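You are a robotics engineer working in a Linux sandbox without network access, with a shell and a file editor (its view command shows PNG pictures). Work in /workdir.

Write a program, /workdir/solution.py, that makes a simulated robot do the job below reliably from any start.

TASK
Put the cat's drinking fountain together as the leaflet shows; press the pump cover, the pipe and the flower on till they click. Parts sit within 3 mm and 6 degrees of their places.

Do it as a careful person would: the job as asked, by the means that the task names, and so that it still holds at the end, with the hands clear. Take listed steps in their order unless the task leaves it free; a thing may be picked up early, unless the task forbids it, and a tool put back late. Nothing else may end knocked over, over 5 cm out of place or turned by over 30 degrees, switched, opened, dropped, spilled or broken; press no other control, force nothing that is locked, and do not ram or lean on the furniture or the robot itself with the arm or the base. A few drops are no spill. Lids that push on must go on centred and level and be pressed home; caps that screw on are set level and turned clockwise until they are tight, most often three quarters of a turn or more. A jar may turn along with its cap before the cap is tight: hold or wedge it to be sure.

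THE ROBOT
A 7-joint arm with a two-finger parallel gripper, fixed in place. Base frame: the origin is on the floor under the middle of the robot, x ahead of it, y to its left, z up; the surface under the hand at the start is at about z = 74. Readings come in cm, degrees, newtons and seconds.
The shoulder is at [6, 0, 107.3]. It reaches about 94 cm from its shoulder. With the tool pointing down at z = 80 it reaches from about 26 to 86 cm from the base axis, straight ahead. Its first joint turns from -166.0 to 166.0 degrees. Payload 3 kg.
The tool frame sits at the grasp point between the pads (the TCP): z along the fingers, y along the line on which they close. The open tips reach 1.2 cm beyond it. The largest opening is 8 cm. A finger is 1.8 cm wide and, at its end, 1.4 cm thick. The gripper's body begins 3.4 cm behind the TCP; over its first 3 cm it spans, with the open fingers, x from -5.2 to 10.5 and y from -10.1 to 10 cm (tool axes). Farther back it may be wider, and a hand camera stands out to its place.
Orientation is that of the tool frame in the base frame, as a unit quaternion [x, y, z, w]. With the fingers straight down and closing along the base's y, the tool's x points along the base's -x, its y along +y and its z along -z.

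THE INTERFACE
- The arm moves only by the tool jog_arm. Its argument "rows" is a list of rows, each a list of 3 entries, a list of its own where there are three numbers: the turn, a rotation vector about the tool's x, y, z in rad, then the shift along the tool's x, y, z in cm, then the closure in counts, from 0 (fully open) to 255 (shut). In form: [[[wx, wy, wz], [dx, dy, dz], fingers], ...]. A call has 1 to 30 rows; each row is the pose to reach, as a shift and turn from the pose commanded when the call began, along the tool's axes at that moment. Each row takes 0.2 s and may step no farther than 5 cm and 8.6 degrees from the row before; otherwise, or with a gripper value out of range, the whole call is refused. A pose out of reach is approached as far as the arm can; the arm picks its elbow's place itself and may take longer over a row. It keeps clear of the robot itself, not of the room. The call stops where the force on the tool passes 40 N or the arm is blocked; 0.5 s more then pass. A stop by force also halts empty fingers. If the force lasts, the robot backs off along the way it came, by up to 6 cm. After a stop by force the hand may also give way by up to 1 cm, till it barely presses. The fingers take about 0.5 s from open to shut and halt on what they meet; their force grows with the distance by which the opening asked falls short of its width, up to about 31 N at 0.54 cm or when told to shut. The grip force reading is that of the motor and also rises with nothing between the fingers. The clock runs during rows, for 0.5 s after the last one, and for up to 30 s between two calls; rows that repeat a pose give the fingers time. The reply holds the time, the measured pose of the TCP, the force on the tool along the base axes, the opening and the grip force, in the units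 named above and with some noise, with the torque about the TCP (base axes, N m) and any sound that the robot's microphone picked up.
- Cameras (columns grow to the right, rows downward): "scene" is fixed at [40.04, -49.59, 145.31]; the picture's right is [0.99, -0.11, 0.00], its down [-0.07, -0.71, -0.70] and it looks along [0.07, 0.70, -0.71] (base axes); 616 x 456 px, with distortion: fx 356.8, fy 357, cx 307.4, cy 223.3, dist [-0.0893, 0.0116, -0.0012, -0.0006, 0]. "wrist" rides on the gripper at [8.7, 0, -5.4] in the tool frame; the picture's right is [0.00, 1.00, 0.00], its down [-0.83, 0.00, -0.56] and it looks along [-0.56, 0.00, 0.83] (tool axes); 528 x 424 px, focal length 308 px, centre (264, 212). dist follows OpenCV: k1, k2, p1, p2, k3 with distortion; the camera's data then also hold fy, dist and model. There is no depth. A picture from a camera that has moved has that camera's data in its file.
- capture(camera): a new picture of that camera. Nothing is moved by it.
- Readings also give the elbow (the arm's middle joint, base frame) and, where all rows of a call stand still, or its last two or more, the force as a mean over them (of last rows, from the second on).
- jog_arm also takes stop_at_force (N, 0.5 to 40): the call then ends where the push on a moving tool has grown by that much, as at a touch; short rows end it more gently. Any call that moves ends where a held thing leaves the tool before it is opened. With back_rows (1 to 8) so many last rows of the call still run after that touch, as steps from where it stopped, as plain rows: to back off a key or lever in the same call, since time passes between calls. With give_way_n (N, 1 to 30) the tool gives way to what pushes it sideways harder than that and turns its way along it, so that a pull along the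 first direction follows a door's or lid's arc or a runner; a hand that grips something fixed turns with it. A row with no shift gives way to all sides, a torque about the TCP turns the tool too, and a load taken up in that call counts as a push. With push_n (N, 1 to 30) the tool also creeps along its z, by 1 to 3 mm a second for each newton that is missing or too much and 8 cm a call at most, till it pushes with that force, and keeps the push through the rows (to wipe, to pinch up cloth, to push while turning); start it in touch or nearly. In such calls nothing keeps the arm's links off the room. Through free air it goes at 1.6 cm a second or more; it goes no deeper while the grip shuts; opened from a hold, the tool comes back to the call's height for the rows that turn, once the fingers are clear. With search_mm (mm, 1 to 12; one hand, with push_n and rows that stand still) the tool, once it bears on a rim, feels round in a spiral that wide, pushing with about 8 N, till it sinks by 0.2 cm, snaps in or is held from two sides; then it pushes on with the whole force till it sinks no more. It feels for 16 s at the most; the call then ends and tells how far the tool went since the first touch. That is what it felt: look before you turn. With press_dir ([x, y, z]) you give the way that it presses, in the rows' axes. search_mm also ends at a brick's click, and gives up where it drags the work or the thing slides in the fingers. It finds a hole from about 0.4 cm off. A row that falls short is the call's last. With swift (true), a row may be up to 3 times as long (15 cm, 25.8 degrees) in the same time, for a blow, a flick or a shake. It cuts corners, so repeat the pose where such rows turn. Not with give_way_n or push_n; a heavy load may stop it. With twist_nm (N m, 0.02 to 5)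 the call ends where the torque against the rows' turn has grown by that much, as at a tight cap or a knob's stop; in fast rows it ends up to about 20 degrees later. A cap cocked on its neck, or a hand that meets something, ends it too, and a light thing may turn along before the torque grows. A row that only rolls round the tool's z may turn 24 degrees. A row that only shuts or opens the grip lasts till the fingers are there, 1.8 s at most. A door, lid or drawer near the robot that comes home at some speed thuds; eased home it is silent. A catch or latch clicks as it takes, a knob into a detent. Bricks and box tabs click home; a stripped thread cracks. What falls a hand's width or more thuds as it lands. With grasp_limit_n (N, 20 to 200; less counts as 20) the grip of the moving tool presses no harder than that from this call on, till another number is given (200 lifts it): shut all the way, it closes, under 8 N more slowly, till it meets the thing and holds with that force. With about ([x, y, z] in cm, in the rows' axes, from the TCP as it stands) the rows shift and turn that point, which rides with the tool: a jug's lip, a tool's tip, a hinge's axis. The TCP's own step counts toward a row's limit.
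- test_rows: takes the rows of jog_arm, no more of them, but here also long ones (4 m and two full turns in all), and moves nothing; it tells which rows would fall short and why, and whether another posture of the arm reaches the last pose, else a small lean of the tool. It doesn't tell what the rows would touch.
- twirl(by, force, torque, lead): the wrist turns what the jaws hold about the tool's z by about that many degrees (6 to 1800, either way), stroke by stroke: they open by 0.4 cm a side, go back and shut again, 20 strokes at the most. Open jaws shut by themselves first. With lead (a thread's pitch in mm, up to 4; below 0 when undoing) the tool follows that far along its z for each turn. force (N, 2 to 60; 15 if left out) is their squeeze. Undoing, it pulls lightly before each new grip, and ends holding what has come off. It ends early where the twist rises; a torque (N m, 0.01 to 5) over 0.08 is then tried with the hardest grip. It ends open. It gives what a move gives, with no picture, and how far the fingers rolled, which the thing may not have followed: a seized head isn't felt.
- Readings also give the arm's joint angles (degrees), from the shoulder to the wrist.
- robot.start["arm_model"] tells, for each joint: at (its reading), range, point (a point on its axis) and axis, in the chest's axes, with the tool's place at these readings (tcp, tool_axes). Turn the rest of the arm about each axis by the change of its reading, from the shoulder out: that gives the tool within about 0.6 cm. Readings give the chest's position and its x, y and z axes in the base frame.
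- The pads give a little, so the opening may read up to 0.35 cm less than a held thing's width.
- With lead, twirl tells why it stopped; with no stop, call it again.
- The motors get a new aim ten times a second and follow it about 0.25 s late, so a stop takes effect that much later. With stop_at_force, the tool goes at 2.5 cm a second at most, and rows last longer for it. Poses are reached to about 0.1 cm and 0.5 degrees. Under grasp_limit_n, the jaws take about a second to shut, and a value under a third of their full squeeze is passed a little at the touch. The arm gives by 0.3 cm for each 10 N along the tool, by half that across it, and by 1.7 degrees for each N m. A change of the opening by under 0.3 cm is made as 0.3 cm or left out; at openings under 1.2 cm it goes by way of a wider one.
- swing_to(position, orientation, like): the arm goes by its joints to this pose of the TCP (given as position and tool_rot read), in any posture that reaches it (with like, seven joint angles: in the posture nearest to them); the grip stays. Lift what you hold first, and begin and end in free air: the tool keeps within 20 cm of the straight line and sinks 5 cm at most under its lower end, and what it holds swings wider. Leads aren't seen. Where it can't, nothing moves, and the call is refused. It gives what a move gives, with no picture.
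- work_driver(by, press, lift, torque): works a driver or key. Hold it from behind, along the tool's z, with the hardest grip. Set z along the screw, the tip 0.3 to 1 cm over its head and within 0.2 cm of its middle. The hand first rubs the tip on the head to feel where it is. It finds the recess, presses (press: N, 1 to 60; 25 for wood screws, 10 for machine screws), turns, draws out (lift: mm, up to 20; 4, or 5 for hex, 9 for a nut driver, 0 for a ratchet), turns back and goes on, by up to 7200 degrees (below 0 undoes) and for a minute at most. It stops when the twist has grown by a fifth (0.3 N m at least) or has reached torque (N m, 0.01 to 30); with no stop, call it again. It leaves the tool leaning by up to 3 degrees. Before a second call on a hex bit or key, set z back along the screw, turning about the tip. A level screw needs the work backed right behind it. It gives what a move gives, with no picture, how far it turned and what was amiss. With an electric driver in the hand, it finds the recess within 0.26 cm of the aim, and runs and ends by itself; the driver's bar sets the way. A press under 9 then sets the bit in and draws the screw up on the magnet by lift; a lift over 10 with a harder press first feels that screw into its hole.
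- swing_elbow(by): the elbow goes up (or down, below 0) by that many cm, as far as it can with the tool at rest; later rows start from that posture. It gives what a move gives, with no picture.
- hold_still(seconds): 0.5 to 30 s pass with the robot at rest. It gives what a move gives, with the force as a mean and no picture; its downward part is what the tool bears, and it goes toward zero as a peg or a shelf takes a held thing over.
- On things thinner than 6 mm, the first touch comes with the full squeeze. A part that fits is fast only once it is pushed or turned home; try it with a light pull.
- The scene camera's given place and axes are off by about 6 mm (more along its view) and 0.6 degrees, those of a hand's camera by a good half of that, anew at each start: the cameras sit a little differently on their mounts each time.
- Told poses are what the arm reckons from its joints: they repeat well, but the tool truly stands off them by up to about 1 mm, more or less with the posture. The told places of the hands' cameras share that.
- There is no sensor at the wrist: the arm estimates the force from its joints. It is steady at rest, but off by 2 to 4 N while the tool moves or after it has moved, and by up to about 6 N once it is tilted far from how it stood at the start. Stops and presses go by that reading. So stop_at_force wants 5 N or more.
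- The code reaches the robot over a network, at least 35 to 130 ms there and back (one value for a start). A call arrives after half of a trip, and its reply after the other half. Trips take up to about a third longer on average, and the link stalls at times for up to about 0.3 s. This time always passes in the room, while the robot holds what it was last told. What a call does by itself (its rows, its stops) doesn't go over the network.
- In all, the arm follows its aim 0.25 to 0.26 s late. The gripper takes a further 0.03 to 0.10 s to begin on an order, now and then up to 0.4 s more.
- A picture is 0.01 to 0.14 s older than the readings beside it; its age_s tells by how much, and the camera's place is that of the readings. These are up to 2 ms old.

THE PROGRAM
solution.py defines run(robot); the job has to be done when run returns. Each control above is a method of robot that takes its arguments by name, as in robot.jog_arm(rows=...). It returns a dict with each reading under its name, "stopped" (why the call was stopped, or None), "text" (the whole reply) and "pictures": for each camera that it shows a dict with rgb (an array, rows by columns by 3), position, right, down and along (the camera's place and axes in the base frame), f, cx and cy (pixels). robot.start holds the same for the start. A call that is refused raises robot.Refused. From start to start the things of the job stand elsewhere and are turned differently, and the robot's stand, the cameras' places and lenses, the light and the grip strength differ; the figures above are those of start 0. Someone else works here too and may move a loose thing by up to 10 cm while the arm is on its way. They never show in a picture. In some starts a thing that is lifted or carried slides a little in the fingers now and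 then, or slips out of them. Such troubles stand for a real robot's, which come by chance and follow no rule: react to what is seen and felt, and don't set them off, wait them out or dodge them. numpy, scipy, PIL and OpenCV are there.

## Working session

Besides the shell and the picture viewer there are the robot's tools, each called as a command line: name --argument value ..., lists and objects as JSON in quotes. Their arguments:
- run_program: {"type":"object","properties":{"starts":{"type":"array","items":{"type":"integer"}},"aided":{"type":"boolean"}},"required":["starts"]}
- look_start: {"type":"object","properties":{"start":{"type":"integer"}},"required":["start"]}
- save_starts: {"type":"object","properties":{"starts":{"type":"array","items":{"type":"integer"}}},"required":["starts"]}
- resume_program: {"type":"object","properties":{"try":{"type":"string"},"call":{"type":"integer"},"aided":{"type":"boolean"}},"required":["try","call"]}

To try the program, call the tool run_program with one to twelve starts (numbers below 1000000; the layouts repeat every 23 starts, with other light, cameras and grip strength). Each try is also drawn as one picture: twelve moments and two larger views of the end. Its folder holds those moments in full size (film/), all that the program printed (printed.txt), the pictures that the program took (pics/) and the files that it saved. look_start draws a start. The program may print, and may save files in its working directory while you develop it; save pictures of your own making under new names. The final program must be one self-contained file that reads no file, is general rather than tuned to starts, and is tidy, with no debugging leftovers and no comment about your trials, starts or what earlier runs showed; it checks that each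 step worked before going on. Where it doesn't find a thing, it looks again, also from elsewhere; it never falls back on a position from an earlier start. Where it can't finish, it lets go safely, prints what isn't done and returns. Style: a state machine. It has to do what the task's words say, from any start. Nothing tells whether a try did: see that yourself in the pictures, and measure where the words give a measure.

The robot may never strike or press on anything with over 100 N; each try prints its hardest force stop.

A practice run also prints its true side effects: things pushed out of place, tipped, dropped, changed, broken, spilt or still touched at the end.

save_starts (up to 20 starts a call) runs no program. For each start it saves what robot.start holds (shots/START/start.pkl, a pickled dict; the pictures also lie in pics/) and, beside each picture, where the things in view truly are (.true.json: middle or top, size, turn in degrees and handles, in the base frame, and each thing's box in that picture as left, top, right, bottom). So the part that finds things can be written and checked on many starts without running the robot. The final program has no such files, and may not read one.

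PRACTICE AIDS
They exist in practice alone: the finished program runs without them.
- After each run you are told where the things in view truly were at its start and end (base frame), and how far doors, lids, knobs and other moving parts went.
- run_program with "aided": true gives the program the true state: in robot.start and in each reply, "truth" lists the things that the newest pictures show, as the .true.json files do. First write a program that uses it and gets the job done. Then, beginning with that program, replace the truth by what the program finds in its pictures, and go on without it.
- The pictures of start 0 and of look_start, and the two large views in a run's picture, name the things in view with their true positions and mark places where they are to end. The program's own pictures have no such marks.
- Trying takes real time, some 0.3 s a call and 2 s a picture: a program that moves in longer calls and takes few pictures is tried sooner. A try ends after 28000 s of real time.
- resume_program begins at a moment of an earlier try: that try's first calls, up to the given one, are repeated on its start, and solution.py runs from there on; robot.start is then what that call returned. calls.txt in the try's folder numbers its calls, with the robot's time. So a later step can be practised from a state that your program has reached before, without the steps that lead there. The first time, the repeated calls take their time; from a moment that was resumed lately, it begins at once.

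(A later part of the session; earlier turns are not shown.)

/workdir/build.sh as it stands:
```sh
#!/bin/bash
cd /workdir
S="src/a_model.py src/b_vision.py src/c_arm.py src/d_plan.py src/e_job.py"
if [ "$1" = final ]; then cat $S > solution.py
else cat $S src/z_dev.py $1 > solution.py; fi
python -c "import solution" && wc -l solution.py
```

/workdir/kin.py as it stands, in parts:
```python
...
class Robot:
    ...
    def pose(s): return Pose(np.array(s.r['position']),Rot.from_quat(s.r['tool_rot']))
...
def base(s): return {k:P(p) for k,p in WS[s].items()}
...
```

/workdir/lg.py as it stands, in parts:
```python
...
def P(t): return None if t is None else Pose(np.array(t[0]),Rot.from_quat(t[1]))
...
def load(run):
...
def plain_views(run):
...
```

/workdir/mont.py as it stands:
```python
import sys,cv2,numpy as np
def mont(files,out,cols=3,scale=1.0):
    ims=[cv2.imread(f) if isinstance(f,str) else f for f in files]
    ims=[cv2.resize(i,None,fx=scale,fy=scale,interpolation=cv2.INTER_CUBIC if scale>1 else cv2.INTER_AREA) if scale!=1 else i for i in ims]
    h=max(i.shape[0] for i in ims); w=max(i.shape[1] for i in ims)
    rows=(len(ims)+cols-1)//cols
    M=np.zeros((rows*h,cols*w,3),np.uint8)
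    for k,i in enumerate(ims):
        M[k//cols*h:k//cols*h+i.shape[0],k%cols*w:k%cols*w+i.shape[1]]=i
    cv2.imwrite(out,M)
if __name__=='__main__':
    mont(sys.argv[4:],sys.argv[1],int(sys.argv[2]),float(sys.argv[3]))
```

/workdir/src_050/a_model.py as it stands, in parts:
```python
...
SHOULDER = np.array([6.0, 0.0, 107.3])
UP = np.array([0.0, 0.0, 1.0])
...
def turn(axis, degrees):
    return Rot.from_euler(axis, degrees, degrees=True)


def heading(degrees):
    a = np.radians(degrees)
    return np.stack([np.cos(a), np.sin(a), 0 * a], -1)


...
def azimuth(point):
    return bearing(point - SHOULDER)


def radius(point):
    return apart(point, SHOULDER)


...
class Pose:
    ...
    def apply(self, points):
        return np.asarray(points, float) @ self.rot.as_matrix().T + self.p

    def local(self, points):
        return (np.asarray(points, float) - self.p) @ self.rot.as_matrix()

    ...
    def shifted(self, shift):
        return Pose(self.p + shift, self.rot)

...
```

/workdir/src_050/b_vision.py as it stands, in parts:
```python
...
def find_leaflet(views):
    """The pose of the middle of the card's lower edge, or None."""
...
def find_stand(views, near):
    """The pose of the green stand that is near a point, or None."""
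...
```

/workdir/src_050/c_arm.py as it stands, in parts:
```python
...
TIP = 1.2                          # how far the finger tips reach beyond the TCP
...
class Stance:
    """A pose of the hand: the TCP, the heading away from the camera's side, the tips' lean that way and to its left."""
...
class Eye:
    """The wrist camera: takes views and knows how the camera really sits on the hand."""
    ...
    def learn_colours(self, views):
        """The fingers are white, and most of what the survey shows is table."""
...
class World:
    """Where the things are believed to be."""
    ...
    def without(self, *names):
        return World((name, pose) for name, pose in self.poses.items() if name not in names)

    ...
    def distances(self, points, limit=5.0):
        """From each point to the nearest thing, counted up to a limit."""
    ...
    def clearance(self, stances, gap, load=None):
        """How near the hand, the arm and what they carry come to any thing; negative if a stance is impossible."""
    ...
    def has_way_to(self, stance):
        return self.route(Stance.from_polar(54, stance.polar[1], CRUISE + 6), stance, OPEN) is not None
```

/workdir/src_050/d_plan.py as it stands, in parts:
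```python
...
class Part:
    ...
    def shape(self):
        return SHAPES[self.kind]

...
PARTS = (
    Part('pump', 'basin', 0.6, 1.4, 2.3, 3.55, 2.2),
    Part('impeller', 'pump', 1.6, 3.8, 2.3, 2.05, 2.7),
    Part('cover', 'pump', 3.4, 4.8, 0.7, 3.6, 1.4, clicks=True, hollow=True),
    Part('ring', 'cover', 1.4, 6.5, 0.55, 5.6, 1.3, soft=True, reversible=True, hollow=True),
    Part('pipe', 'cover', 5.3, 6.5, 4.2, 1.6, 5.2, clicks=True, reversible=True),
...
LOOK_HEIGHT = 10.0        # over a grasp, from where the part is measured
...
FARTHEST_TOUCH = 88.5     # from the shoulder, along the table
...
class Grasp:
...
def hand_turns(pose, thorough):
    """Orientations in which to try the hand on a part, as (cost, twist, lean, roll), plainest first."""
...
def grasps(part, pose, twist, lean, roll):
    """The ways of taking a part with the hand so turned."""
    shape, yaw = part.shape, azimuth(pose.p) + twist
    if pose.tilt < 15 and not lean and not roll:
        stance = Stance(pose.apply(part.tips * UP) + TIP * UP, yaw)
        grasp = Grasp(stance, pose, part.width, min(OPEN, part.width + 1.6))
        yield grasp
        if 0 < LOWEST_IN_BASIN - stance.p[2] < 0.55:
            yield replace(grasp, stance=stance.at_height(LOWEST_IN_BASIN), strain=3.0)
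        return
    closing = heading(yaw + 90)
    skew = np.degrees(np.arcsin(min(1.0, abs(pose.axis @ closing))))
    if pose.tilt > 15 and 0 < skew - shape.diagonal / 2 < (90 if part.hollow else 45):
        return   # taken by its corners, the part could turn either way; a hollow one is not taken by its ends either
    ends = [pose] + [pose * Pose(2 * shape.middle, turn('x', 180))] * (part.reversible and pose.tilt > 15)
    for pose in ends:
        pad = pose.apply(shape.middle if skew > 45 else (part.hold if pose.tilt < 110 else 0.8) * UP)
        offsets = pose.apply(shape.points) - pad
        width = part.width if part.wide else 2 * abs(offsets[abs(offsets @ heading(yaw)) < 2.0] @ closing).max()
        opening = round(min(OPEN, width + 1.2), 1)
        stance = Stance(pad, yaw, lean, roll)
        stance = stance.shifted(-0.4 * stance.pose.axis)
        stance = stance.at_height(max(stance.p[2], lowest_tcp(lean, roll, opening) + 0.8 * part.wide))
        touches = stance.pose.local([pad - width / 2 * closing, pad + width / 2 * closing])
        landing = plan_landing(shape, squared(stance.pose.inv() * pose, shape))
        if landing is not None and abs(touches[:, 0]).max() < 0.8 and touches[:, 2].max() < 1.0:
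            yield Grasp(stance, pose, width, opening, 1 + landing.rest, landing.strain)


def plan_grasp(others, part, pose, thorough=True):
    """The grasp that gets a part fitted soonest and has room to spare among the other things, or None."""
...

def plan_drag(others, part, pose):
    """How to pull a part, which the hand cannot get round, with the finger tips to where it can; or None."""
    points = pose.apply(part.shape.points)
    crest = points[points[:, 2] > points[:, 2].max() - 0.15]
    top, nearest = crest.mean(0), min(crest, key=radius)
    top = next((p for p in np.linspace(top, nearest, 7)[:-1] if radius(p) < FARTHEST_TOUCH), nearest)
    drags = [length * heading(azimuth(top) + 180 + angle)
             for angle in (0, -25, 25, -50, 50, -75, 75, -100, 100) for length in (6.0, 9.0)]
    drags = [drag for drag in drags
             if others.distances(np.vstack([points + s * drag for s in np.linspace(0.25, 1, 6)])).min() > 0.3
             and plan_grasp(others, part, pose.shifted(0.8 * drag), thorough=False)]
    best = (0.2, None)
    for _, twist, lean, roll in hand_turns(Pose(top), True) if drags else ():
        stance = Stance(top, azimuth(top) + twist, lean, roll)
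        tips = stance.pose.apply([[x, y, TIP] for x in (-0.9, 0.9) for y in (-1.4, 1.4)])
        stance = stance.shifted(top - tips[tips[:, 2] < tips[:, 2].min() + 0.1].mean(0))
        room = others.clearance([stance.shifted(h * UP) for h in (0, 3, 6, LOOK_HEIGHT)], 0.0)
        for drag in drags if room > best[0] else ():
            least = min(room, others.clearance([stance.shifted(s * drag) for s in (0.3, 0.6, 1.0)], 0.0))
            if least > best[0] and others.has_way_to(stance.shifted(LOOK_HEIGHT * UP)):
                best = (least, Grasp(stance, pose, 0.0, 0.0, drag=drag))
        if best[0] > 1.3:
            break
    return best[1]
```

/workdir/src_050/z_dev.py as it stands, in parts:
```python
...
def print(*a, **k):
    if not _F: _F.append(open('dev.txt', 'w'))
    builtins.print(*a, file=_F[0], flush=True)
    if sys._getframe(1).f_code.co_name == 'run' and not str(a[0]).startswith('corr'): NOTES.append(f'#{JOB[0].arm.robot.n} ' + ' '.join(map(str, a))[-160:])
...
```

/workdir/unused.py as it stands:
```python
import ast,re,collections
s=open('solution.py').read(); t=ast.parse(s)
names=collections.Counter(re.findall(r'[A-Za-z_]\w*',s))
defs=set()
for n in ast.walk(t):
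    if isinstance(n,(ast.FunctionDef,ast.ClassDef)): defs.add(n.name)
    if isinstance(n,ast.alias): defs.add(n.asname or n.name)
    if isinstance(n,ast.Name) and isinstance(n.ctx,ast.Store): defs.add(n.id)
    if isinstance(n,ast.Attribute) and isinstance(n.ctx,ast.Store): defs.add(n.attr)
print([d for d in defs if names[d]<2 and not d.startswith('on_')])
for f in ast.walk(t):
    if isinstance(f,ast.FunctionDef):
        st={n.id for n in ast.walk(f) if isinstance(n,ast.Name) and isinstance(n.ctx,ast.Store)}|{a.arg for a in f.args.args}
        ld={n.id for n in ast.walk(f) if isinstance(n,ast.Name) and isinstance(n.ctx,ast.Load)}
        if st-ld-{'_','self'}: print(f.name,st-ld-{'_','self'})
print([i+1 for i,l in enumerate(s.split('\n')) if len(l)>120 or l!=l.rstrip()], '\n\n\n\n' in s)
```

```bash
cd /workdir && cat kin.py mkworlds.py t42.py; sed -n 1,200p src/a_model.py | grep -n "leaflet\|LEAF\|SHOULDER" 
```

```text
"""Kinematic dry run of the Job with perfect perception."""
from lg import *
import lg, io, contextlib, traceback
WS=pickle.load(open('/workdir/worlds.pkl','rb'))
class Robot:
    class Refused(Exception): pass
    def __init__(s):
        p=Stance.from_polar(52,10,100).pose
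        s.start=dict(position=p.p,tool_rot=p.rot.as_quat(),finger_gap=8.0,finger_force=0,ft_force=[0,0,0],elbow=[6,0,139],text='',stopped=None); s.r=dict(s.start); s.grip=None; s.n=0
    def pose(s): return Pose(np.array(s.r['position']),Rot.from_quat(s.r['tool_rot']))
    def jog_arm(s,rows,**k):
        j=s.job; a=s.pose(); p=a*Pose(np.array(rows[-1][1],float),Rot.from_rotvec(rows[-1][0])); gap=8*(1-rows[-1][2]/255); n=j.part.name; s.n+=1
        if 'press_dir' in k: s.T[n]=s.T[n].shifted((p.p-a.p)*[1,1,0])
        if gap==0 and (s.grip or j.now=='on_grasp'):
            s.grip=s.grip or (n,squared(a.inv()*j.grasp.pose,j.part.shape)); gap=j.grasp.width-0.15
        elif s.grip:
            n,h=s.grip; s.grip=None; q=a*h; sh=SHAPES[kind_of(n)]
            t=min(sh.rests,key=lambda r:abs(r-q.tilt)); s.T[n]=sh.resting(at_height(q.apply(sh.middle),TABLE),t,bearing(q.axis) if t else q.yaw)
        s.r.update(position=p.p,tool_rot=p.rot.as_quat(),finger_gap=gap); return s.r
class V0:
    def __init__(s,t): s.tool=t
class Kin(Job):
    def __init__(s,T):
        r=Robot(); r.T=T; r.job=s; s.T=T; s.now=None; s.trace=[]; super().__init__(r)
        s.eye.look=lambda:V0(s.arm.pose); s.eye.mount=Pose(np.array([8.7,0,-5.4]),Rot.from_matrix(np.array([[0,1,0],[-.829,0,-.559],[-.559,0,.829]]).T))
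    def on_survey(s):
        s.world=World(s.T); a=azimuth(s.T['basin'].p)*0.3+0.7*(s.T['leaflet'].yaw+90); f=Pose(at_height(SHOULDER,74),turn('z',a))
        g=[np.array([x,y,74.]) for x in np.arange(-10,110,2.) for y in np.arange(-110,110,2.)]
        s.table=Table([p for p in g if 38<radius(p)<77 and f.local(p)[0]>38 and abs(f.local(p)[1])<58],np.zeros((0,3)))
        s.look_at_basin(); return State.NEXT
    def locate(s,v,p):
        t=s.T[s.part.name]; m=s.part.shape.middle
        return p if s.part.reversible and np.linalg.norm(p.apply(m)-t.apply(m))<0.3 and p.turned_from(t)>175 else t
    def on_search(s):
        if not list(s.views_of(at_height(s.T[s.part.name].p,TABLE),19.0,1)):
            s.setbacks+=2; raise Trouble('no view')
        s.world.poses[s.part.name]=s.T[s.part.name]; return State.APPROACH
    def check_hold(s,v): pass
    def in_sight(s,v,p): return False
    def basin_shift(s,v): return np.zeros(3)
    def seat(s,c): s.arm.move(s.aim(s.part.seat)); assert s.arm.stance.reachable
    def slide_on(s): pass
    def press_home(s,c): pass
    def on_check(s):
        s.look_at_basin(); s.placed.append(s.part.name); s.look_at_basin(); return State.NEXT
def _w(n):
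    f=getattr(Kin,n)
    def g(s):
        s.now=n
        if n in('on_drag','on_grasp') and (s.grasp.regrasps or n=='on_drag'): s.trace.append(f'{n[3:]} {s.part.name} {s.grasp.stance.polar[[0,3,4,5]].round().astype(int)}')
        return f(s)
    setattr(Kin,n,g)
for n in dir(Kin):
    if n.startswith('on_'): _w(n)
def play(T,only=None):
    j=Kin(T); o=io.StringIO()
    if only is not None:
        def nxt():
            if len(j.placed)>only: return None
            for p in PARTS[:only]:
                j.world.poses[p.name]=Pose(j.home(),j.world.poses[p.name].rot); j.placed.append(p.name)
            j.arm.rise(3); return Job.on_next(j)
        j.on_next=nxt
    with contextlib.redirect_stdout(o):
        try: j.run()
        except Exception: print(traceback.format_exc()[-400:])
    ok=len(j.placed)==(10 if only is None else only+1)
    return ok,list(dict.fromkeys(l for l in o.getvalue().splitlines() if not l.startswith(('Not done','The f')))),j.trace
def base(s): return {k:P(p) for k,p in WS[s].items()}
def moved(seed,far=True):
    """One part put somewhere else, perhaps toppled."""
    rng=np.random.default_rng(seed)
    while True:
        T=base(int(rng.choice(list(WS)))); i=int(rng.choice([0,0,1,1,2,3,4,6,7,9])); part=PARTS[i]; sh=part.shape
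        p=at_height(T[part.name].p+rng.uniform(0,10)*heading(rng.uniform(0,360)),74)
        t=sh.rests[1] if (part.kind in('impeller','pipe') and rng.random()<.8) or rng.random()<.1 else 0
        q=sh.resting(p,t,rng.uniform(0,360)); W=World(T).without(*[x.name for x in PARTS[:i+1]])
        d=W.distances(q.apply(sh.points),12.0).min()
        if d>0.5 and (78<radius(p)<90.3 if far else radius(p)<86 and d<8): T[part.name]=q; return T,i,d
def synth(seed):
    """A whole layout: the robot stands elsewhere, the small parts and the leaflet are jittered."""
    rng=np.random.default_rng(seed)
    while True:
        T=base(int(rng.choice(list(WS)))); a=T['leaflet'].yaw
        d=rng.uniform(-12,12)*heading(a)+rng.uniform(-8,8)*heading(a+90); T={k:p.shifted(d) for k,p in T.items()}
        T['leaflet']=Pose(T['leaflet'].p+rng.uniform(-4,4,3)*[1,1,0],turn('z',a+rng.uniform(-6,6)))
        for p in PARTS:
            if not p.wide and p.kind!='pipe': T[p.name]=T[p.name].shifted(rng.uniform(-5,5,3)*[1,1,0])
        T['tray']=Pose(T['tray'].p,turn('z',rng.uniform(0,360))); W=World(T)
        if 42<radius(T['basin'].p)<73 and -T['leaflet'].local(T['basin'].p)[1]>12 and all(30<radius(T[p.name].p)<89.5 and W.without(p.name,*['stand']*(p.kind=='pipe')).distances(T[p.name].apply(p.shape.points)).min()>(1.5 if p.wide else GAP) for p in PARTS): return T
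GAP=2.0
def one(a):
    t=time.time()
    if a[0]=='base': r=play(base(a[1])); tag=''
    elif a[0]=='synth': r=play(synth(a[1])); tag=''
    else:
        T,i,d=moved(a[1],a[0]=='far'); q=T[PARTS[i].name]; tag=f'{PARTS[i].name} r{radius(q.apply(PARTS[i].shape.middle)):.1f} t{q.tilt:.0f} d{d:.0f}'; r=play(T,i)
    return a,tag,round(time.time()-t),*r
if __name__=='__main__':
    from multiprocessing import Pool
    jobs=[(sys.argv[1],i) for i in eval(sys.argv[2])]; n=0
    with Pool(2) as p:
        for r in p.imap(one,jobs):
            n+=r[3]
            if not r[3] or r[4] or len(sys.argv)>3: print(r[0][1],*r[1:5],r[5][:4],len(r[5]),flush=True)
    print(n,'of',len(jobs))
from t7 import *
Ws={st:world(st) for st in range(12)}
N=['basin','pump','impeller','ring','tray','filter 1','filter 2','dish','cover','pipe','flower']
D={12:([(50,45.1),(49.8,64),(14.5,79.8),(10.1,67.2),(64.7,30.9),(69.6,12.9),(86.4,36.9),(30.3,55.6),(37.2,35.9),(22.9,77.1),(44.5,23.9)],26),
13:([(46.4,-13.8),(50.4,24.3),(71.2,37),(44,8.9),(54.3,-37.3),(50.3,-54.3),(68.3,-42.7),(61.1,8.2),(67.9,-22.5),(84.3,20.6),(57.3,-55.9)],-97),
14:([(59.3,-8.5),(49.4,30.4),(76.7,14.5),(65.1,39.9),(44.7,-41.5),(64.7,-38.1),(68.5,-50.8),(55.5,14.5),(43.4,-4.2),(78.6,29.8),(64.6,-27.2)],82),
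15:([(64.3,37.3),(56.8,73.2),(35.6,30.5),(41.3,79.7),(76.2,18),(92.5,-4.8),(81.9,0),(26.4,43),(49.1,22.4),(49.2,67),(55.8,11.7)],21)}
for s,(ps,ty) in D.items():
    W=World({n:Pose(np.array([*p,74.6 if n=='pipe' else 74.]),turn('z',ty)) for n,p in zip(N,ps)})
    V=list(plain_views(f'048_start{s}').values())[:6]; Eye(None).learn_colours(V)
    W.poses['leaflet']=find_leaflet(V); W.poses['stand']=find_stand(V,W.poses['pipe'].p); Ws[s]=W
for s,W in Ws.items():
    l=W.poses['leaflet']; print(s,'basin r %.0f'%radius(W.poses['basin'].p),'leaflet r %.0f'%radius(l.p),round(l.yaw),'basin in leaflet frame',l.local(W.poses['basin'].p)[:2].round(),'stand' in W.poses)
pickle.dump({s:{k:(p.p,p.rot.as_quat()) for k,p in W.poses.items()} for s,W in Ws.items()},open('worlds.pkl','wb'))
from kin import *
for a in sys.argv[1:]:
    mode,seed,*n=a.split(':')
    if mode=='synth': T=synth(int(seed)); i=int(n[0])
    else: T,i,_=moved(int(seed),mode=='far')
    p=PARTS[i]; q=T[p.name]; print(a,p.name,'r %.1f tilt %.0f'%(radius(q.p),q.tilt),'leaflet frame',T['leaflet'].local(q.p)[:2].round(1),'robot',T['leaflet'].local(SHOULDER)[:2].round(),{n:round(d,1) for n in T if n not in [x.name for x in PARTS[:i+1]] and (d:=float(World({n:T[n]}).distances(q.apply(p.shape.points),12.).min()))<12})
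19:SHOULDER = np.array([6.0, 0.0, 107.3])
43:    return bearing(point - SHOULDER)
47:    return apart(point, SHOULDER)
```

```bash
cd /workdir && cat lg.py | head -80; ls runs/051_start16 runs/051_start16/pics | head -30; tail -5 runs/051_start16/calls.txt | cut -c1-300
```

```text
import pickle,sys,time
exec(''.join(open(f'/workdir/src/{f}.py').read() for f in ('a_model','b_vision','c_arm','d_plan','e_job')))
from mont import mont
np.set_printoptions(precision=2,suppress=True,linewidth=200)
def P(t): return None if t is None else Pose(np.array(t[0]),Rot.from_quat(t[1]))
KIND={'spout':'flower'}
def kind(t): n=t['name'].split()[-1]; return KIND.get(n,n)
def load(run):
    L=pickle.load(open(f'/workdir/runs/{run}/log.pkl','rb')); V={}
    last=[e for e in L if e[0]=='state'][-1][3]
    for e in L:
        if e[0]=='view':
            d=e[2]; v=View(cv2.imdecode(d['rgb'],1),P(d['cam']),d['f'],d['c'],P(d['tool']),d['gap'],last['white'],last['hue'])
            v.truth=d['truth']; v.n=e[1]; v.state=d['state']; v.step=d['step']; v.held=P(d['held'])
            v.world=World(); v.world.poses={k:P(p) for k,p in d['world'].items()}; V[e[1]]=v
    return L,V
def draw(v,items=(),half=None,sc=1,at=None,gain=1.3):
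    im=np.ascontiguousarray(v.rgb[:,:,::-1]); im=(255*(im/255.)**(1/gain)).astype(np.uint8)
    if half:
        u,w=v.project(np.array(at,float)); M=np.array([[-sc,0,(u+half)*sc],[0,-sc,(w+half)*sc]],float); size=(int(2*half*sc),)*2
    else: M=np.array([[-sc,0,527*sc],[0,-sc,423*sc]],float); size=(int(528*sc),int(424*sc))
    im=cv2.warpAffine(im,M,size,flags=cv2.INTER_CUBIC)
    for k,pose,*bl in items:
        s=SHAPES[k]; Q,_=outline(v,s,pose,bl[0] if bl else ())
        if s.dots: Q=np.vstack([Q,*s.dots])
        for q in v.project(pose.apply(Q))@M[:,:2].T+M[:,2]: cv2.circle(im,tuple(np.round(q*8).astype(int)),8,(0,0,255),-1,cv2.LINE_AA,3)
    cv2.putText(im,str(v.n),(4,14),0,0.5,(255,255,0),1)
    return im
def tr(v,k): return next((t for t in v.truth if kind(t)==k),None)
class FakeArm:
    def __init__(s,v): s.pose=v.tool; s.stance=Stance.of(v.tool); s.gap=v.gap
def job_at(L,V,n,state=None):
    S=[e for e in L if e[0]=='state' and e[2]==n and (state is None or e[1]==state)][0][3]
    v=V[max(k for k in V if k<=n)]
    j=Job.__new__(Job); j.arm=FakeArm(v); j.world=World({k:P(p) for k,p in S['world'].items()}); j.held=P(S['held']); j.placed=S['placed']
    j.part=next(p for p in PARTS if p.name==v.step); j.last_place=v.tool.p
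    j.eye=Eye(j.arm); j.eye.mount=P(S['mount']); return j
def ortho(v,z=TABLE,sc=4,img=None):
    X,Y=np.meshgrid(np.arange(105,10,-1/sc),np.arange(90,-90,-1/sc),indexing='ij')
    uv=v.project(np.dstack([X,Y,0*X+z])).astype(np.float32)
    return cv2.remap(v.rgb[:,:,::-1].copy() if img is None else img,uv[...,0],uv[...,1],cv2.INTER_LINEAR)
def opx(p,sc=4): return (int((90-p[1])*sc),int((105-p[0])*sc))
def plain_views(run):
    import glob,json
    V={}; mount=None
    for f in sorted(glob.glob(f'/workdir/runs/{run}/pics/*_wrist.json'))[1:]:
        d=json.load(open(f)); cam=Pose(np.array(d['position']),Rot.from_matrix(np.array([d['right'],d['down'],d['along']]).T))
        mount=Pose(np.array([8.7,0,-5.4]),Rot.from_matrix(np.array([[0,1,0],[-.829,0,-.559],[-.559,0,.829]]).T))
        v=View(cv2.imread(f.replace('.json','.png'))[:,:,::-1].copy(),cam,d['f'],np.array([d['cx'],d['cy']])-.5,cam*mount.inv(),8.0); v.n=int(f.split('/')[-1].split('_')[0]); V[v.n]=v
    return V
runs/051_start16:
calls.txt
film
film.png
pics
printed.txt
solution.py

runs/051_start16/pics:
000_scene.json
000_scene.png
000_wrist.json
000_wrist.png
005_wrist.json
005_wrist.png
007_wrist.json
007_wrist.png
010_wrist.json
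010_wrist.png
012_wrist.json
012_wrist.png
015_wrist.json
015_wrist.png
017_wrist.json
017_wrist.png
021_wrist.json
021_wrist.png
024_wrist.json
024_wrist.png
026_wrist.json
300 528.6 s jog_arm
301 528.6 s capture
302 532.6 s jog_arm
303 532.7 s capture
304 541.0 s jog_arm
```

```bash
cd /workdir && cat > mkworlds2.py <<'E'
from lg import *
Ws=pickle.load(open('worlds.pkl','rb'))
N=['basin','pump','impeller','ring','tray','filter 1','filter 2','dish','cover','pipe','flower']
D={16:([(59,-14.6),(46.5,-8.7),(67.1,28.8),(43.1,5.1),(48.3,-34),(84.1,-40.3),(34.9,-50.8),(65.5,6.7),(60.2,-45.7),(76.9,18.7),(59.3,-56.6)],-31,'051'),
17:([(63.8,35.4),(49.5,56.4),(16.2,50.3),(33.4,59.4),(42.8,18.3),(63,-2.2),(69.6,6.1),(37,43.8),(82.1,24.6),(47.5,68.5),(84.6,8.5)],-114,'051'),
18:([(40.9,48.6),(1.3,68),(13.2,70.4),(5.9,78),(60.6,42.9),(29.8,30.6),(74.7,41.6),(14,51.4),(27.9,61.4),(23.9,80.1),(69.4,27.7)],-121,'051'),
19:([(64,16.5),(75.6,27.2),(64.6,52.7),(56.4,56.8),(70,-9.1),(76.2,-28.3),(91.9,-8.4),(52.3,35.4),(51.5,9),(41.8,47.6),(83.1,15.9)],169,'051'),
20:([(61.2,1.6),(41.3,20.3),(72.4,22.6),(55.6,45.6),(59.4,-24.7),(69.2,-44.4),(43.2,-35.3),(59.4,22.9),(75.9,-29.3),(73.3,40.4),(58.9,-42.7)],2,'051')}
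for s,(ps,ty,run) in D.items():
    W=World({n:Pose(np.array([*p,74.6 if n=='pipe' else 74.]),turn('z',ty)) for n,p in zip(N,ps)})
    V=list(plain_views(f'{run}_start{s}').values())[:6]; Eye(None).learn_colours(V)
    W.poses['leaflet']=find_leaflet(V); W.poses['stand']=find_stand(V,W.poses['pipe'].p)
    Ws[s]={k:(p.p,p.rot.as_quat()) for k,p in W.poses.items() if p is not None}
pickle.dump(Ws,open('worlds.pkl','wb'))
for s,T in Ws.items():
    T={k:P(p) for k,p in T.items()}; l=T['leaflet']
    far=sorted(((radius(p.p),k) for k,p in T.items() if k not in('leaflet','stand')),reverse=True)[:2]
    print(s,'robot',l.local(SHOULDER)[:2].round(0),[(k,round(r,1),l.local(T[k].p)[:2].round(1)) for r,k in far])
E
python mkworlds2.py; grep -n -i "leaflet" -A14 src/a_model.py | sed -n 1,70p
```

```text
0 robot [  4. -78.] [('pump', 81.5, array([-43.8, -12.1])), ('pipe', 78.7, array([-26.7,  -5.5]))]
1 robot [ -0. -79.] [('pump', 87.6, array([-49.4,  -6.8])), ('impeller', 80.2, array([-35.6,  -7.4]))]
2 robot [ -2. -78.] [('cover', 83.4, array([26.7, -0.2])), ('pump', 79.2, array([-28.2,  -3.5]))]
3 robot [ -1. -71.] [('filter 2', 85.7, array([27.7, 10.1])), ('flower', 78.5, array([40.7, -4.1]))]
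4 robot [-10. -80.] [('pump', 83.7, array([-31.3,   0.9])), ('flower', 81.3, array([22.7, -5.5]))]
5 robot [-18. -77.] [('filter 1', 86.3, array([ 40.5, -13.2])), ('filter 2', 78.3, array([ 45.2, -30.7]))]
6 robot [ -2. -81.] [('pipe', 81.9, array([-34.1,  -5.7])), ('flower', 76.2, array([15.3, -6.9]))]
7 robot [ 19. -75.] [('pump', 83.9, array([-27. ,  -4.9])), ('filter 1', 77.4, array([34.7,  0.5]))]
8 robot [  9. -66.] [('pump', 86.6, array([-37.6,   7.1])), ('impeller', 77.6, array([-27.1,   2.8]))]
9 robot [ -4. -75.] [('filter 2', 79.6, array([41.6, -9.8])), ('pump', 79.2, array([-36.3,  -2.9]))]
10 robot [-11. -79.] [('filter 1', 86.8, array([ 42.9, -10.7])), ('impeller', 85.7, array([-32.4,   4. ]))]
11 robot [-17. -72.] [('filter 1', 81.4, array([ 43.6, -18.6])), ('pump', 75.7, array([-37.7,   0.5]))]
12 robot [ 13. -82.] [('filter 2', 88.5, array([40.4,  2. ])), ('impeller', 80.3, array([-39.8, -22.1]))]
13 robot [  6. -77.] [('pipe', 81.0, array([-35.5,  -8. ])), ('flower', 75.9, array([ 45.5, -12.3]))]
14 robot [-18. -68.] [('filter 2', 80.5, array([36.4, -9. ])), ('pipe', 78.5, array([-43.4,   6.3]))]
15 robot [ -5. -87.] [('pump', 89.1, array([-33.6,  -2.2])), ('ring', 87.2, array([-48. , -10.8]))]
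16 robot [ -3. -75.] [('filter 1', 87.9, array([30.3,  6.6])), ('flower', 77.7, array([ 48.7, -16.7]))]
17 robot [  1. -81.] [('pipe', 80.1, array([-30. ,  -6.7])), ('cover', 80.0, array([25.9, -4.5]))]
18 robot [ 18. -81.] [('pipe', 82.1, array([-25.3, -11. ])), ('filter 2', 80.3, array([37.9, -2.8]))]
19 robot [-26. -79.] [('filter 2', 86.3, array([ 28. , -12.1])), ('impeller', 78.8, array([-38. ,  -1.2]))]
20 robot [ -7. -74.] [('pipe', 78.5, array([-40. ,  -2.8])), ('filter 1', 77.2, array([ 43.8, -16.3]))]
289:    'leaflet': Shape(
290-        (replace(CARD, low=(-21.0, 0.0, -1.0)), Box((-14.0, 7.0, 0.0), (14.0, 19.3, 13.0))),
291-        blades=(CARD,), period=360.0),
292-}
```

```bash
cd /workdir && cat > t46.py <<'E'
from kin import *
T=base(16); part=PARTS[6]; pose=T['filter 1']; others=World(T).without('filter 1','pump','impeller','cover','ring','pipe','tray')
t=time.time(); print('grasp',plan_grasp(others,part,pose),time.time()-t)
t=time.time(); print('drag',plan_drag(others,part,pose),time.time()-t)
points = pose.apply(part.shape.points)
crest = points[points[:, 2] > points[:, 2].max() - 0.15]
top, nearest = crest.mean(0), min(crest, key=radius)
print(radius(top),radius(nearest),top)
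for top in np.linspace(top,nearest,4):
  res=[]
  for _, twist, lean, roll in hand_turns(Pose(top), True):
    stance = Stance(top, azimuth(top) + twist, lean, roll)
    tips = stance.pose.apply([[x, y, TIP] for x in (-0.9, 0.9) for y in (-1.4, 1.4)])
    stance = stance.shifted(top - tips[tips[:, 2] < tips[:, 2].min() + 0.1].mean(0))
    if stance.reachable:
        res.append((round(others.clearance([stance.shifted(h * UP) for h in (0, 3, 6, LOOK_HEIGHT)], 0.0),2),round(others.clearance([stance],0.0),2),twist,lean,roll))
  print(round(radius(top),1),len(res),sorted(res,reverse=True)[:8])
E
python t46.py; grep -n "CARD" -B2 -A3 src/a_model.py | head -40
```

```text
grasp None 2.2579336166381836
drag None 3.1567647457122803
87.88458340346162 85.6992800048854 [ 84.1  -40.3   75.45]
87.9 140 [(-0.25, -0.25, np.float64(160.0), -32, -25), (-0.4, -0.38, np.float64(160.0), -43, -19), (-0.4, -0.4, np.float64(185.0), -38, 6), (-0.41, -0.26, np.float64(160.0), -47, -19), (-0.43, -0.43, np.float64(165.0), -32, -25), (-0.44, -0.39, np.float64(180.0), -38, 6), (-0.44, -0.44, np.float64(175.0), -38, -6), (-0.44, -0.44, np.float64(145.0), -50, 6)]
87.2 275 [(0.41, 0.41, np.float64(55.0), 28, -25), (0.18, 0.18, np.float64(55.0), 25, -25), (0.14, 0.26, np.float64(135.0), -26, -25), (-0.01, -0.01, np.float64(140.0), -26, -25), (-0.14, -0.14, np.float64(50.0), 28, -25), (-0.17, -0.17, np.float64(-35.0), 25, 25), (-0.2, -0.2, np.float64(45.0), 25, -25), (-0.21, -0.21, np.float64(-30.0), 25, 25)]
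86.4 455 [(3.1, 3.1, np.float64(70.0), 28, -25), (2.83, 2.83, np.float64(70.0), 25, -25), (2.33, 2.33, np.float64(65.0), 28, -25), (2.05, 2.05, np.float64(65.0), 25, -25), (1.59, 1.59, np.float64(65.0), 20, -25), (1.57, 1.57, np.float64(60.0), 28, -25), (1.3, 1.3, np.float64(60.0), 25, -25), (1.22, 1.22, np.float64(55.0), 28, -19)]
85.7 722 [(3.82, 3.82, np.float64(75.0), 28, -25), (3.66, 3.66, np.float64(80.0), 25, -25), (3.42, 3.42, np.float64(75.0), 25, -25), (3.4, 3.4, np.float64(70.0), 28, -25), (3.12, 3.12, np.float64(70.0), 25, -25), (3.03, 3.03, np.float64(80.0), 20, -25), (3.01, 3.01, np.float64(65.0), 28, -19), (2.8, 2.8, np.float64(75.0), 20, -25)]
228-WELL_OFFSET = 4.6
229-STAND_TOP = 0.6
230:CARD = Box((-21.0, 0.0, -0.2), (21.0, 29.7, 0.0), turn('x', 63.1))
231-
232-SHAPES = {
233-    'basin': Shape(
--
288-        (Box((-6.0, -2.5, 0.0), (6.0, 2.5, STAND_TOP)), Box((-5.2, -1.6, 1.0), (5.2, 1.6, 2.2))), deck=STAND_TOP),
289-    'leaflet': Shape(
290:        (replace(CARD, low=(-21.0, 0.0, -1.0)), Box((-14.0, 7.0, 0.0), (14.0, 19.3, 13.0))),
291:        blades=(CARD,), period=360.0),
292-}
```

```bash
cd /workdir && python - <<'E'
from ed import *
s=open('src/d_plan.py').read()
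i=s.index('def plan_drag')
s=s[:i]+'''def touches(point):
    """Stances in which the shut fingers' lowest edge lies on a point, plainest first."""
    for _, twist, lean, roll in hand_turns(Pose(point), True):
        stance = Stance(point, azimuth(point) + twist, lean, roll)
        tips = stance.pose.apply([[x, y, TIP] for x in (-0.9, 0.9) for y in (-1.4, 1.4)])
        yield stance.shifted(point - tips[tips[:, 2] < tips[:, 2].min() + 0.1].mean(0))


def plan_drag(others, part, pose):
    """How to pull a part, which the hand cannot get round, with the finger tips to where it can; or None.

    They press on the middle of its top, or as little nearer to the robot as gives the hand room.
    """
    points = pose.apply(part.shape.points)
    crest = points[points[:, 2] > points[:, 2].max() - 0.15]
    drags = [length * heading(azimuth(crest.mean(0)) + 180 + angle)
             for angle in (0, -25, 25, -50, 50, -75, 75, -100, 100) for length in (6.0, 9.0)]
    drags = [drag for drag in drags
             if others.distances(np.vstack([points + s * drag for s in np.linspace(0.25, 1, 6)])).min() > 0.3
             and plan_grasp(others, part, pose.shifted(0.8 * drag), thorough=False)]
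    spots = np.linspace(crest.mean(0), min(crest, key=radius), 7)
    spots = [spot for spot in spots if radius(spot) < FARTHEST_TOUCH] or spots[-1:]
    best = (0.2, None)
    for stance in chain(*map(touches, spots)) if drags else ():
        room = others.clearance([stance.shifted(h * UP) for h in (0, 3, 6, LOOK_HEIGHT)], 0.0)
        for drag in drags if room > best[0] else ():
            least = min(room, others.clearance([stance.shifted(s * drag) for s in (0.3, 0.6, 1.0)], 0.0))
            if least > best[0] and others.has_way_to(stance.shifted(LOOK_HEIGHT * UP)):
                best = (least, Grasp(stance, pose, 0.0, 0.0, drag=drag))
        if best[0] > 1.2:
            break
    return best[1]
'''
s=s.replace("        touches = stance.pose.local(","        pads = stance.pose.local(").replace("abs(touches[:, 0]).max() < 0.8 and touches[:, 2].max() < 1.0","abs(pads[:, 0]).max() < 0.8 and pads[:, 2].max() < 1.0")
open('src/d_plan.py','w').write(s)
E
grep -n "touches" src/*.py; time python kin.py base "range(21)" v
```

```text
src/a_model.py:217:        """How high its foot is over what it touches when it is tilted so far."""
src/d_plan.py:155:def touches(point):
src/d_plan.py:178:    for stance in chain(*map(touches, spots)) if drags else ():
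0  3 True [] ['grasp pump [81  0  8  0]'] 1
1  4 True [] ['grasp pump [ 87 175 -32   0]', 'grasp impeller [80  0  8  0]'] 2
2  3 True [] ['grasp cover [83 20 14  0]'] 1
3  16 True [] ['grasp impeller [ 76 -70  20   0]', 'drag filter 2 [ 86  85  20 -25]', 'grasp filter 2 [80 65  8  0]'] 3
4  4 True [] ['grasp pump [ 84 -25  20   0]', 'grasp flower [81  0  8  0]'] 2
5  2 True [] ['grasp filter 1 [86  0 25  0]'] 1
6  2 True [] ['grasp pipe [82  0  8  0]'] 1
7  5 True [] ['grasp pump [84 -5 20  0]', 'grasp cover [ 69  -5 -20   0]'] 2
8  4 True [] ['grasp pump [86 15 28  0]'] 1
9  2 True [] ['grasp filter 2 [80  0  8  0]'] 1
10  5 True [] ['grasp impeller [ 86 -25  25   0]', 'grasp pipe [81  0  8  0]', 'grasp filter 1 [87  0 28  0]'] 3
11  9 True [] ['grasp cover [ 69  25 -14   0]', 'grasp filter 1 [81  0  8  0]'] 2
12  4 True [] ['grasp impeller [80 35  8  0]', 'grasp filter 2 [ 88 170 -43   0]'] 2
13  2 True [] ['grasp pipe [81  0  8  0]'] 1
14  3 True [] ['grasp filter 2 [80  0  8  0]'] 1
15  15 True [] ['drag pump [ 89 160 -32 -19]', 'grasp pump [ 88 175 -32   0]', 'grasp ring [ 87 165 -32   0]', 'grasp filter 1 [86 15 28  0]'] 4
16  16 True [] ['drag filter 1 [ 88  65  25 -25]', 'grasp filter 1 [82 45 14  0]'] 2
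17  3 True [] ['grasp cover [80  0  8  0]', 'grasp pipe [80  0  8  0]'] 2
18  3 True [] ['grasp pipe [82  0  8  0]', 'grasp filter 2 [80  0  8  0]'] 2
19  4 True [] ['grasp cover [46 15 14  0]', 'grasp filter 2 [86  0 25  0]'] 2
20  2 True [] [] 0
21 of 21
real	0m55.001s
user	1m48.341s
sys	0m0.144s
```

```bash
cd /workdir && ./build.sh final && python unused.py; (timeout 560 python kin.py far "range(80)" | cut -c1-250)
```

```text
2097 solution.py
['__mul__']
[] False
12 impeller r89.4 t80 d7 35 False ['impeller: the hand cannot get at the part'] [] 0
35 filter 2 r86.8 t90 d7 216 False ['filter 2: the hand cannot get at the part'] [] 0
78 of 80
```

run_program --starts '[16,39]'

```text
start 16: the program ran to its end; ended at 561 s after 343 calls; force stops 0; side effects: none; picture: runs/052_start16/film.png
truly, at the start (base frame, cm): fountain basin middle [59.0, -14.6, 77.9], turned -103.0 degrees; fountain pump middle [46.5, -8.7, 75.6], turned 2.0 degrees; pump impeller middle [67.1, 28.8, 75.6], turned 80.0 degrees; foam ring middle [43.1, 5.1, 75.1], turned 32.0 degrees; filter tray middle [48.3, -34.0, 75.0], turned -31.0 degrees; carbon filter middle [34.9, -50.8, 74.7], turned 55.0 degrees; carbon filter middle [84.1, -40.3, 74.7], turned -77.0 degrees; drinking dish middle [65.5, 6.7, 75.4], turned -106.0 degrees; pump cover middle [60.2, -45.7, 75.5], turned 50.0 degrees; riser pipe middle [76.9, 18.7, 77.7], turned -110.0 degrees; flower spout middle [59.3, -56.6, 75.2], turned 42.0 degrees
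truly, at the end (base frame, cm): fountain basin middle [59.0, -14.6, 77.9], turned -103.0 degrees; drinking dish middle [59.1, -14.6, 82.6], turned -129.0 degrees; flower spout middle [59.0, -14.6, 85.5], turned 74.0 degrees; leaflet middle [89.2, -10.4, 87.3], turned -95.0 degrees
The fountain is assembled.

start 39: the program ran to its end; ended at 696 s after 420 calls; force stops 0; side effects: none; picture: runs/052_start39/film.png
truly, at the start (base frame, cm): fountain basin middle [59.0, -14.6, 77.9], turned -103.0 degrees; fountain pump middle [46.5, -8.7, 75.6], turned 2.0 degrees; pump impeller middle [67.1, 28.8, 75.6], turned 80.0 degrees; foam ring middle [43.1, 5.1, 75.1], turned 32.0 degrees; filter tray middle [48.3, -34.0, 75.0], turned -31.0 degrees; carbon filter middle [34.9, -50.8, 74.7], turned 55.0 degrees; drinking dish middle [65.5, 6.7, 75.4], turned -106.0 degrees; pump cover middle [60.2, -45.7, 75.5], turned 50.0 degrees; riser pipe middle [76.9, 18.7, 77.7], turned -110.0 degrees; flower spout middle [59.3, -56.6, 75.2], turned 42.0 degrees; drying stand middle [73.6, 19.9, 75.1], turned 160.0 degrees
truly, at the end (base frame, cm): fountain basin middle [59.0, -14.6, 77.9], turned -103.0 degrees; drinking dish middle [59.0, -14.6, 82.6], turned -128.0 degrees; flower spout middle [59.0, -14.6, 85.5], turned 60.0 degrees; leaflet middle [89.2, -10.4, 87.3], turned -95.0 degrees
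impeller: the part left the fingers
tray: the part left the fingers
filter 2: the part left the fingers
The fountain is assembled.
```

View /workdir/runs/052_start39/film.png

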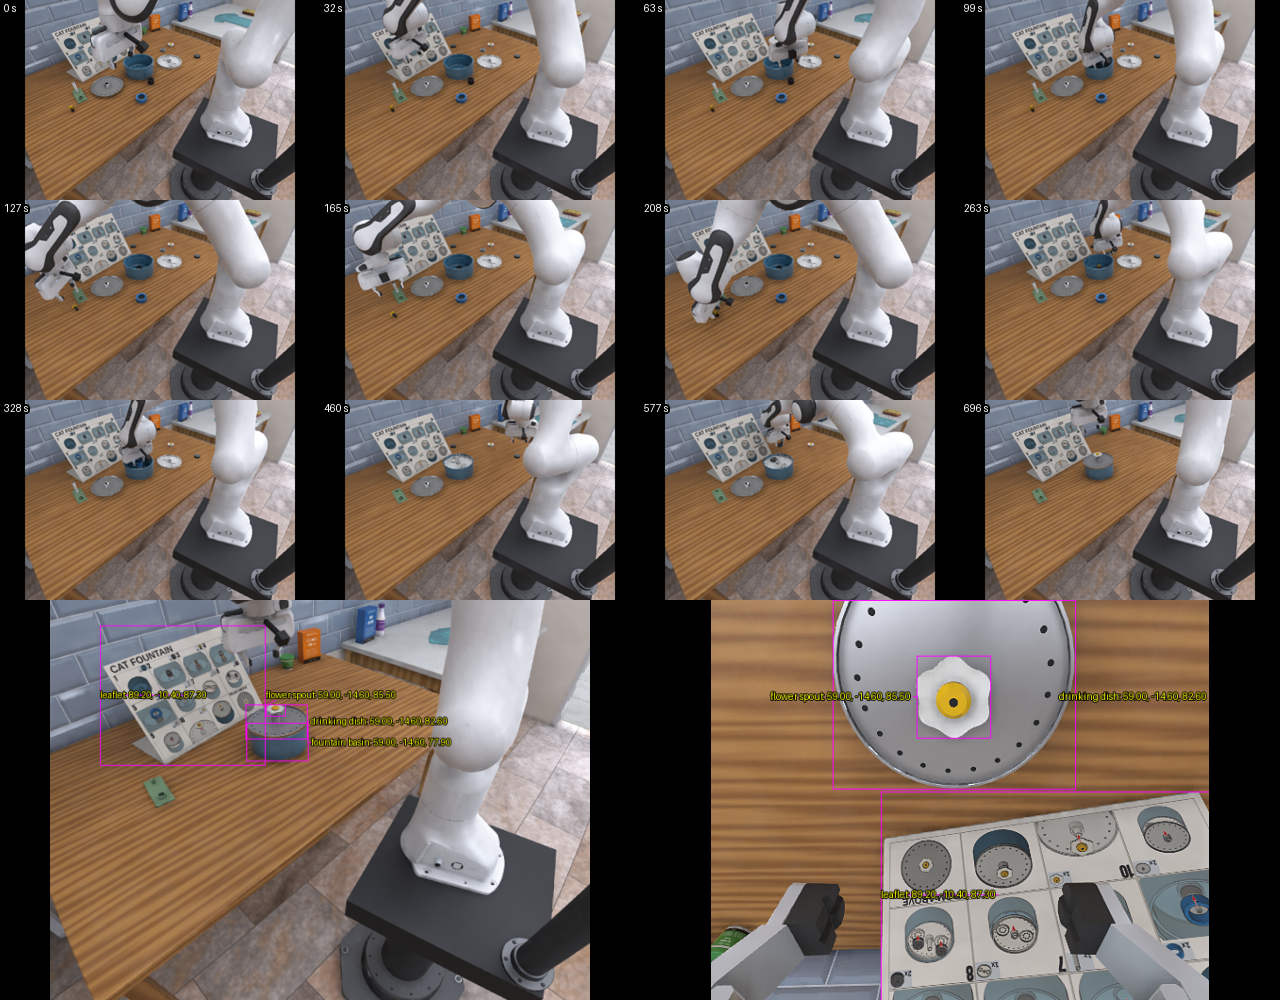

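run_program --starts '[21,22,201,215,233]'

```text
start 21: the program ran to its end; ended at 571 s after 365 calls; force stops 0; side effects: none; picture: runs/053_start21/film.png
truly, at the start (base frame, cm): fountain basin middle [58.5, 25.4, 77.9], turned -53.0 degrees; fountain pump middle [28.4, 35.6, 75.6], turned 156.0 degrees; pump impeller middle [39.1, 33.3, 75.6], turned 5.0 degrees; foam ring middle [27.2, 45.7, 75.1], turned -134.0 degrees; filter tray middle [55.8, -0.5, 75.0], turned 36.0 degrees; carbon filter middle [79.8, -9.6, 74.7], turned -169.0 degrees; carbon filter middle [86.8, 17.9, 74.7], turned -19.0 degrees; drinking dish middle [48.5, 46.5, 75.4], turned -58.0 degrees; pump cover middle [75.5, 19.3, 75.5], turned -174.0 degrees; riser pipe middle [54.5, 72.2, 77.7], turned -29.0 degrees; flower spout middle [78.4, 6.4, 75.2], turned -46.0 degrees; drying stand middle [52.8, 69.2, 75.1], turned -119.0 degrees
truly, at the end (base frame, cm): fountain basin middle [58.5, 25.4, 77.9], turned -53.0 degrees; drinking dish middle [58.5, 25.4, 82.6], turned -79.0 degrees; flower spout middle [58.5, 25.4, 85.5], turned -24.0 degrees; leaflet middle [79.6, 45.7, 87.3], turned -47.0 degrees
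The fountain is assembled.

start 22: the program ran to its end; ended at 533 s after 329 calls; force stops 0; side effects: none; picture: runs/053_start22/film.png
truly, at the start (base frame, cm): fountain basin middle [55.3, 16.4, 77.9], turned 23.0 degrees; fountain pump middle [48.1, 60.7, 75.6], turned 159.0 degrees; pump impeller middle [66.1, 38.4, 75.6], turned -98.0 degrees; foam ring middle [35.1, 32.4, 75.1], turned -21.0 degrees; filter tray middle [64.6, -7.4, 75.0], turned -160.0 degrees; carbon filter middle [75.8, -25.1, 74.7], turned 30.0 degrees; carbon filter middle [62.0, -22.7, 74.7], turned 143.0 degrees; drinking dish middle [52.1, 39.0, 75.4], turned -79.0 degrees; pump cover middle [69.5, 25.5, 75.5], turned 97.0 degrees; riser pipe middle [54.1, 53.9, 77.7], turned -83.0 degrees; flower spout middle [82.0, -5.5, 75.2], turned 169.0 degrees
truly, at the end (base frame, cm): fountain basin middle [55.3, 16.4, 77.9], turned 23.0 degrees; drinking dish middle [55.3, 16.5, 82.6], turned -101.0 degrees; flower spout middle [55.3, 16.4, 85.5], turned -169.0 degrees; leaflet middle [88.8, 26.5, 87.3], turned -66.0 degrees; drying stand middle [50.7, 53.5, 75.1], turned -173.0 degrees
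tray: the part is no longer between the fingers
The fountain is assembled.

start 201: the program ran to its end; ended at 552 s after 352 calls; force stops 0; side effects: none; picture: runs/053_start201/film.png
truly, at the start (base frame, cm): fountain basin middle [63.9, 35.4, 77.9], turned 34.0 degrees; fountain pump middle [49.5, 56.4, 75.6], turned -104.0 degrees; pump impeller middle [16.2, 50.3, 75.6], turned 60.0 degrees; foam ring middle [33.4, 59.4, 75.1], turned -66.0 degrees; filter tray middle [42.8, 18.3, 75.0], turned -114.0 degrees; carbon filter middle [63.0, -2.3, 74.7], turned 90.0 degrees; carbon filter middle [69.6, 6.1, 74.7], turned -3.0 degrees; drinking dish middle [37.0, 43.8, 75.4], turned -56.0 degrees; pump cover middle [82.1, 24.6, 75.5], turned 154.0 degrees; riser pipe middle [47.5, 68.5, 77.7], turned -73.0 degrees; flower spout middle [84.6, 8.5, 75.2], turned -91.0 degrees
truly, at the end (base frame, cm): fountain basin middle [63.9, 35.4, 77.9], turned 34.0 degrees; drinking dish middle [63.9, 35.3, 82.6], turned -80.0 degrees; flower spout middle [63.9, 35.4, 85.5], turned -66.0 degrees; leaflet middle [78.1, 53.4, 87.3], turned -54.0 degrees
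pipe: the part left the fingers
The fountain is assembled.

start 215: the program ran to its end; ended at 613 s after 379 calls; force stops 0; side effects: none; picture: runs/053_start215/film.png
truly, at the start (base frame, cm): fountain basin middle [57.1, 14.1, 77.9], turned -84.0 degrees; fountain pump middle [68.8, 59.6, 75.6], turned 60.0 degrees; pump impeller middle [66.6, 48.5, 75.6], turned -128.0 degrees; foam ring middle [50.7, 61.3, 75.1], turned -53.0 degrees; filter tray middle [52.5, -7.5, 75.0], turned 12.0 degrees; carbon filter middle [67.0, -10.9, 74.7], turned -82.0 degrees; carbon filter middle [77.9, -8.9, 74.7], turned 58.0 degrees; drinking dish middle [52.9, 35.5, 75.4], turned -77.0 degrees; pump cover middle [76.3, -25.9, 75.5], turned 91.0 degrees; riser pipe middle [58.7, 52.9, 77.7], turned -76.0 degrees; flower spout middle [55.7, -22.3, 75.2], turned -82.0 degrees; leaflet middle [78.5, 23.2, 87.3], turned -79.0 degrees
truly, at the end (base frame, cm): fountain basin middle [57.1, 14.1, 77.9], turned -84.0 degrees; drinking dish middle [57.0, 14.1, 82.6], turned -99.0 degrees; flower spout middle [57.1, 14.1, 85.5], turned -43.0 degrees; leaflet middle [78.5, 23.2, 87.3], turned -79.0 degrees
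ring: the part is not in its place
ring: the part is not in its place
The fountain is assembled.

start 233: the program ran to its end; ended at 614 s after 381 calls; force stops 0; side effects: none; picture: runs/053_start233/film.png
truly, at the start (base frame, cm): fountain basin middle [54.6, -25.1, 77.9], turned -102.0 degrees; fountain pump middle [45.5, 15.6, 75.6], turned 117.0 degrees; pump impeller middle [81.8, -0.5, 75.6], turned -18.0 degrees; foam ring middle [81.1, 8.2, 75.1], turned -37.0 degrees; filter tray middle [49.4, -44.4, 75.0], turned -8.0 degrees; carbon filter middle [34.3, -48.7, 74.7], turned 110.0 degrees; carbon filter middle [73.4, -53.0, 74.7], turned -140.0 degrees; drinking dish middle [45.0, 0.6, 75.4], turned -91.0 degrees; pump cover middle [31.4, -31.2, 75.5], turned 89.0 degrees; riser pipe middle [71.5, 5.9, 77.7], turned -95.0 degrees; flower spout middle [55.8, -60.7, 75.2], turned -134.0 degrees; drying stand middle [68.0, 6.2, 75.1], turned 175.0 degrees
truly, at the end (base frame, cm): fountain basin middle [54.6, -25.1, 77.9], turned -102.0 degrees; drinking dish middle [54.6, -25.2, 82.6], turned -118.0 degrees; flower spout middle [54.5, -25.2, 85.5], turned -110.0 degrees; leaflet middle [82.0, -26.7, 87.3], turned -109.0 degrees; drying stand middle [68.0, 6.2, 75.1], turned 175.0 degrees
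ring: the part left the fingers
ring: the part is not in its place
The fountain is assembled.
```

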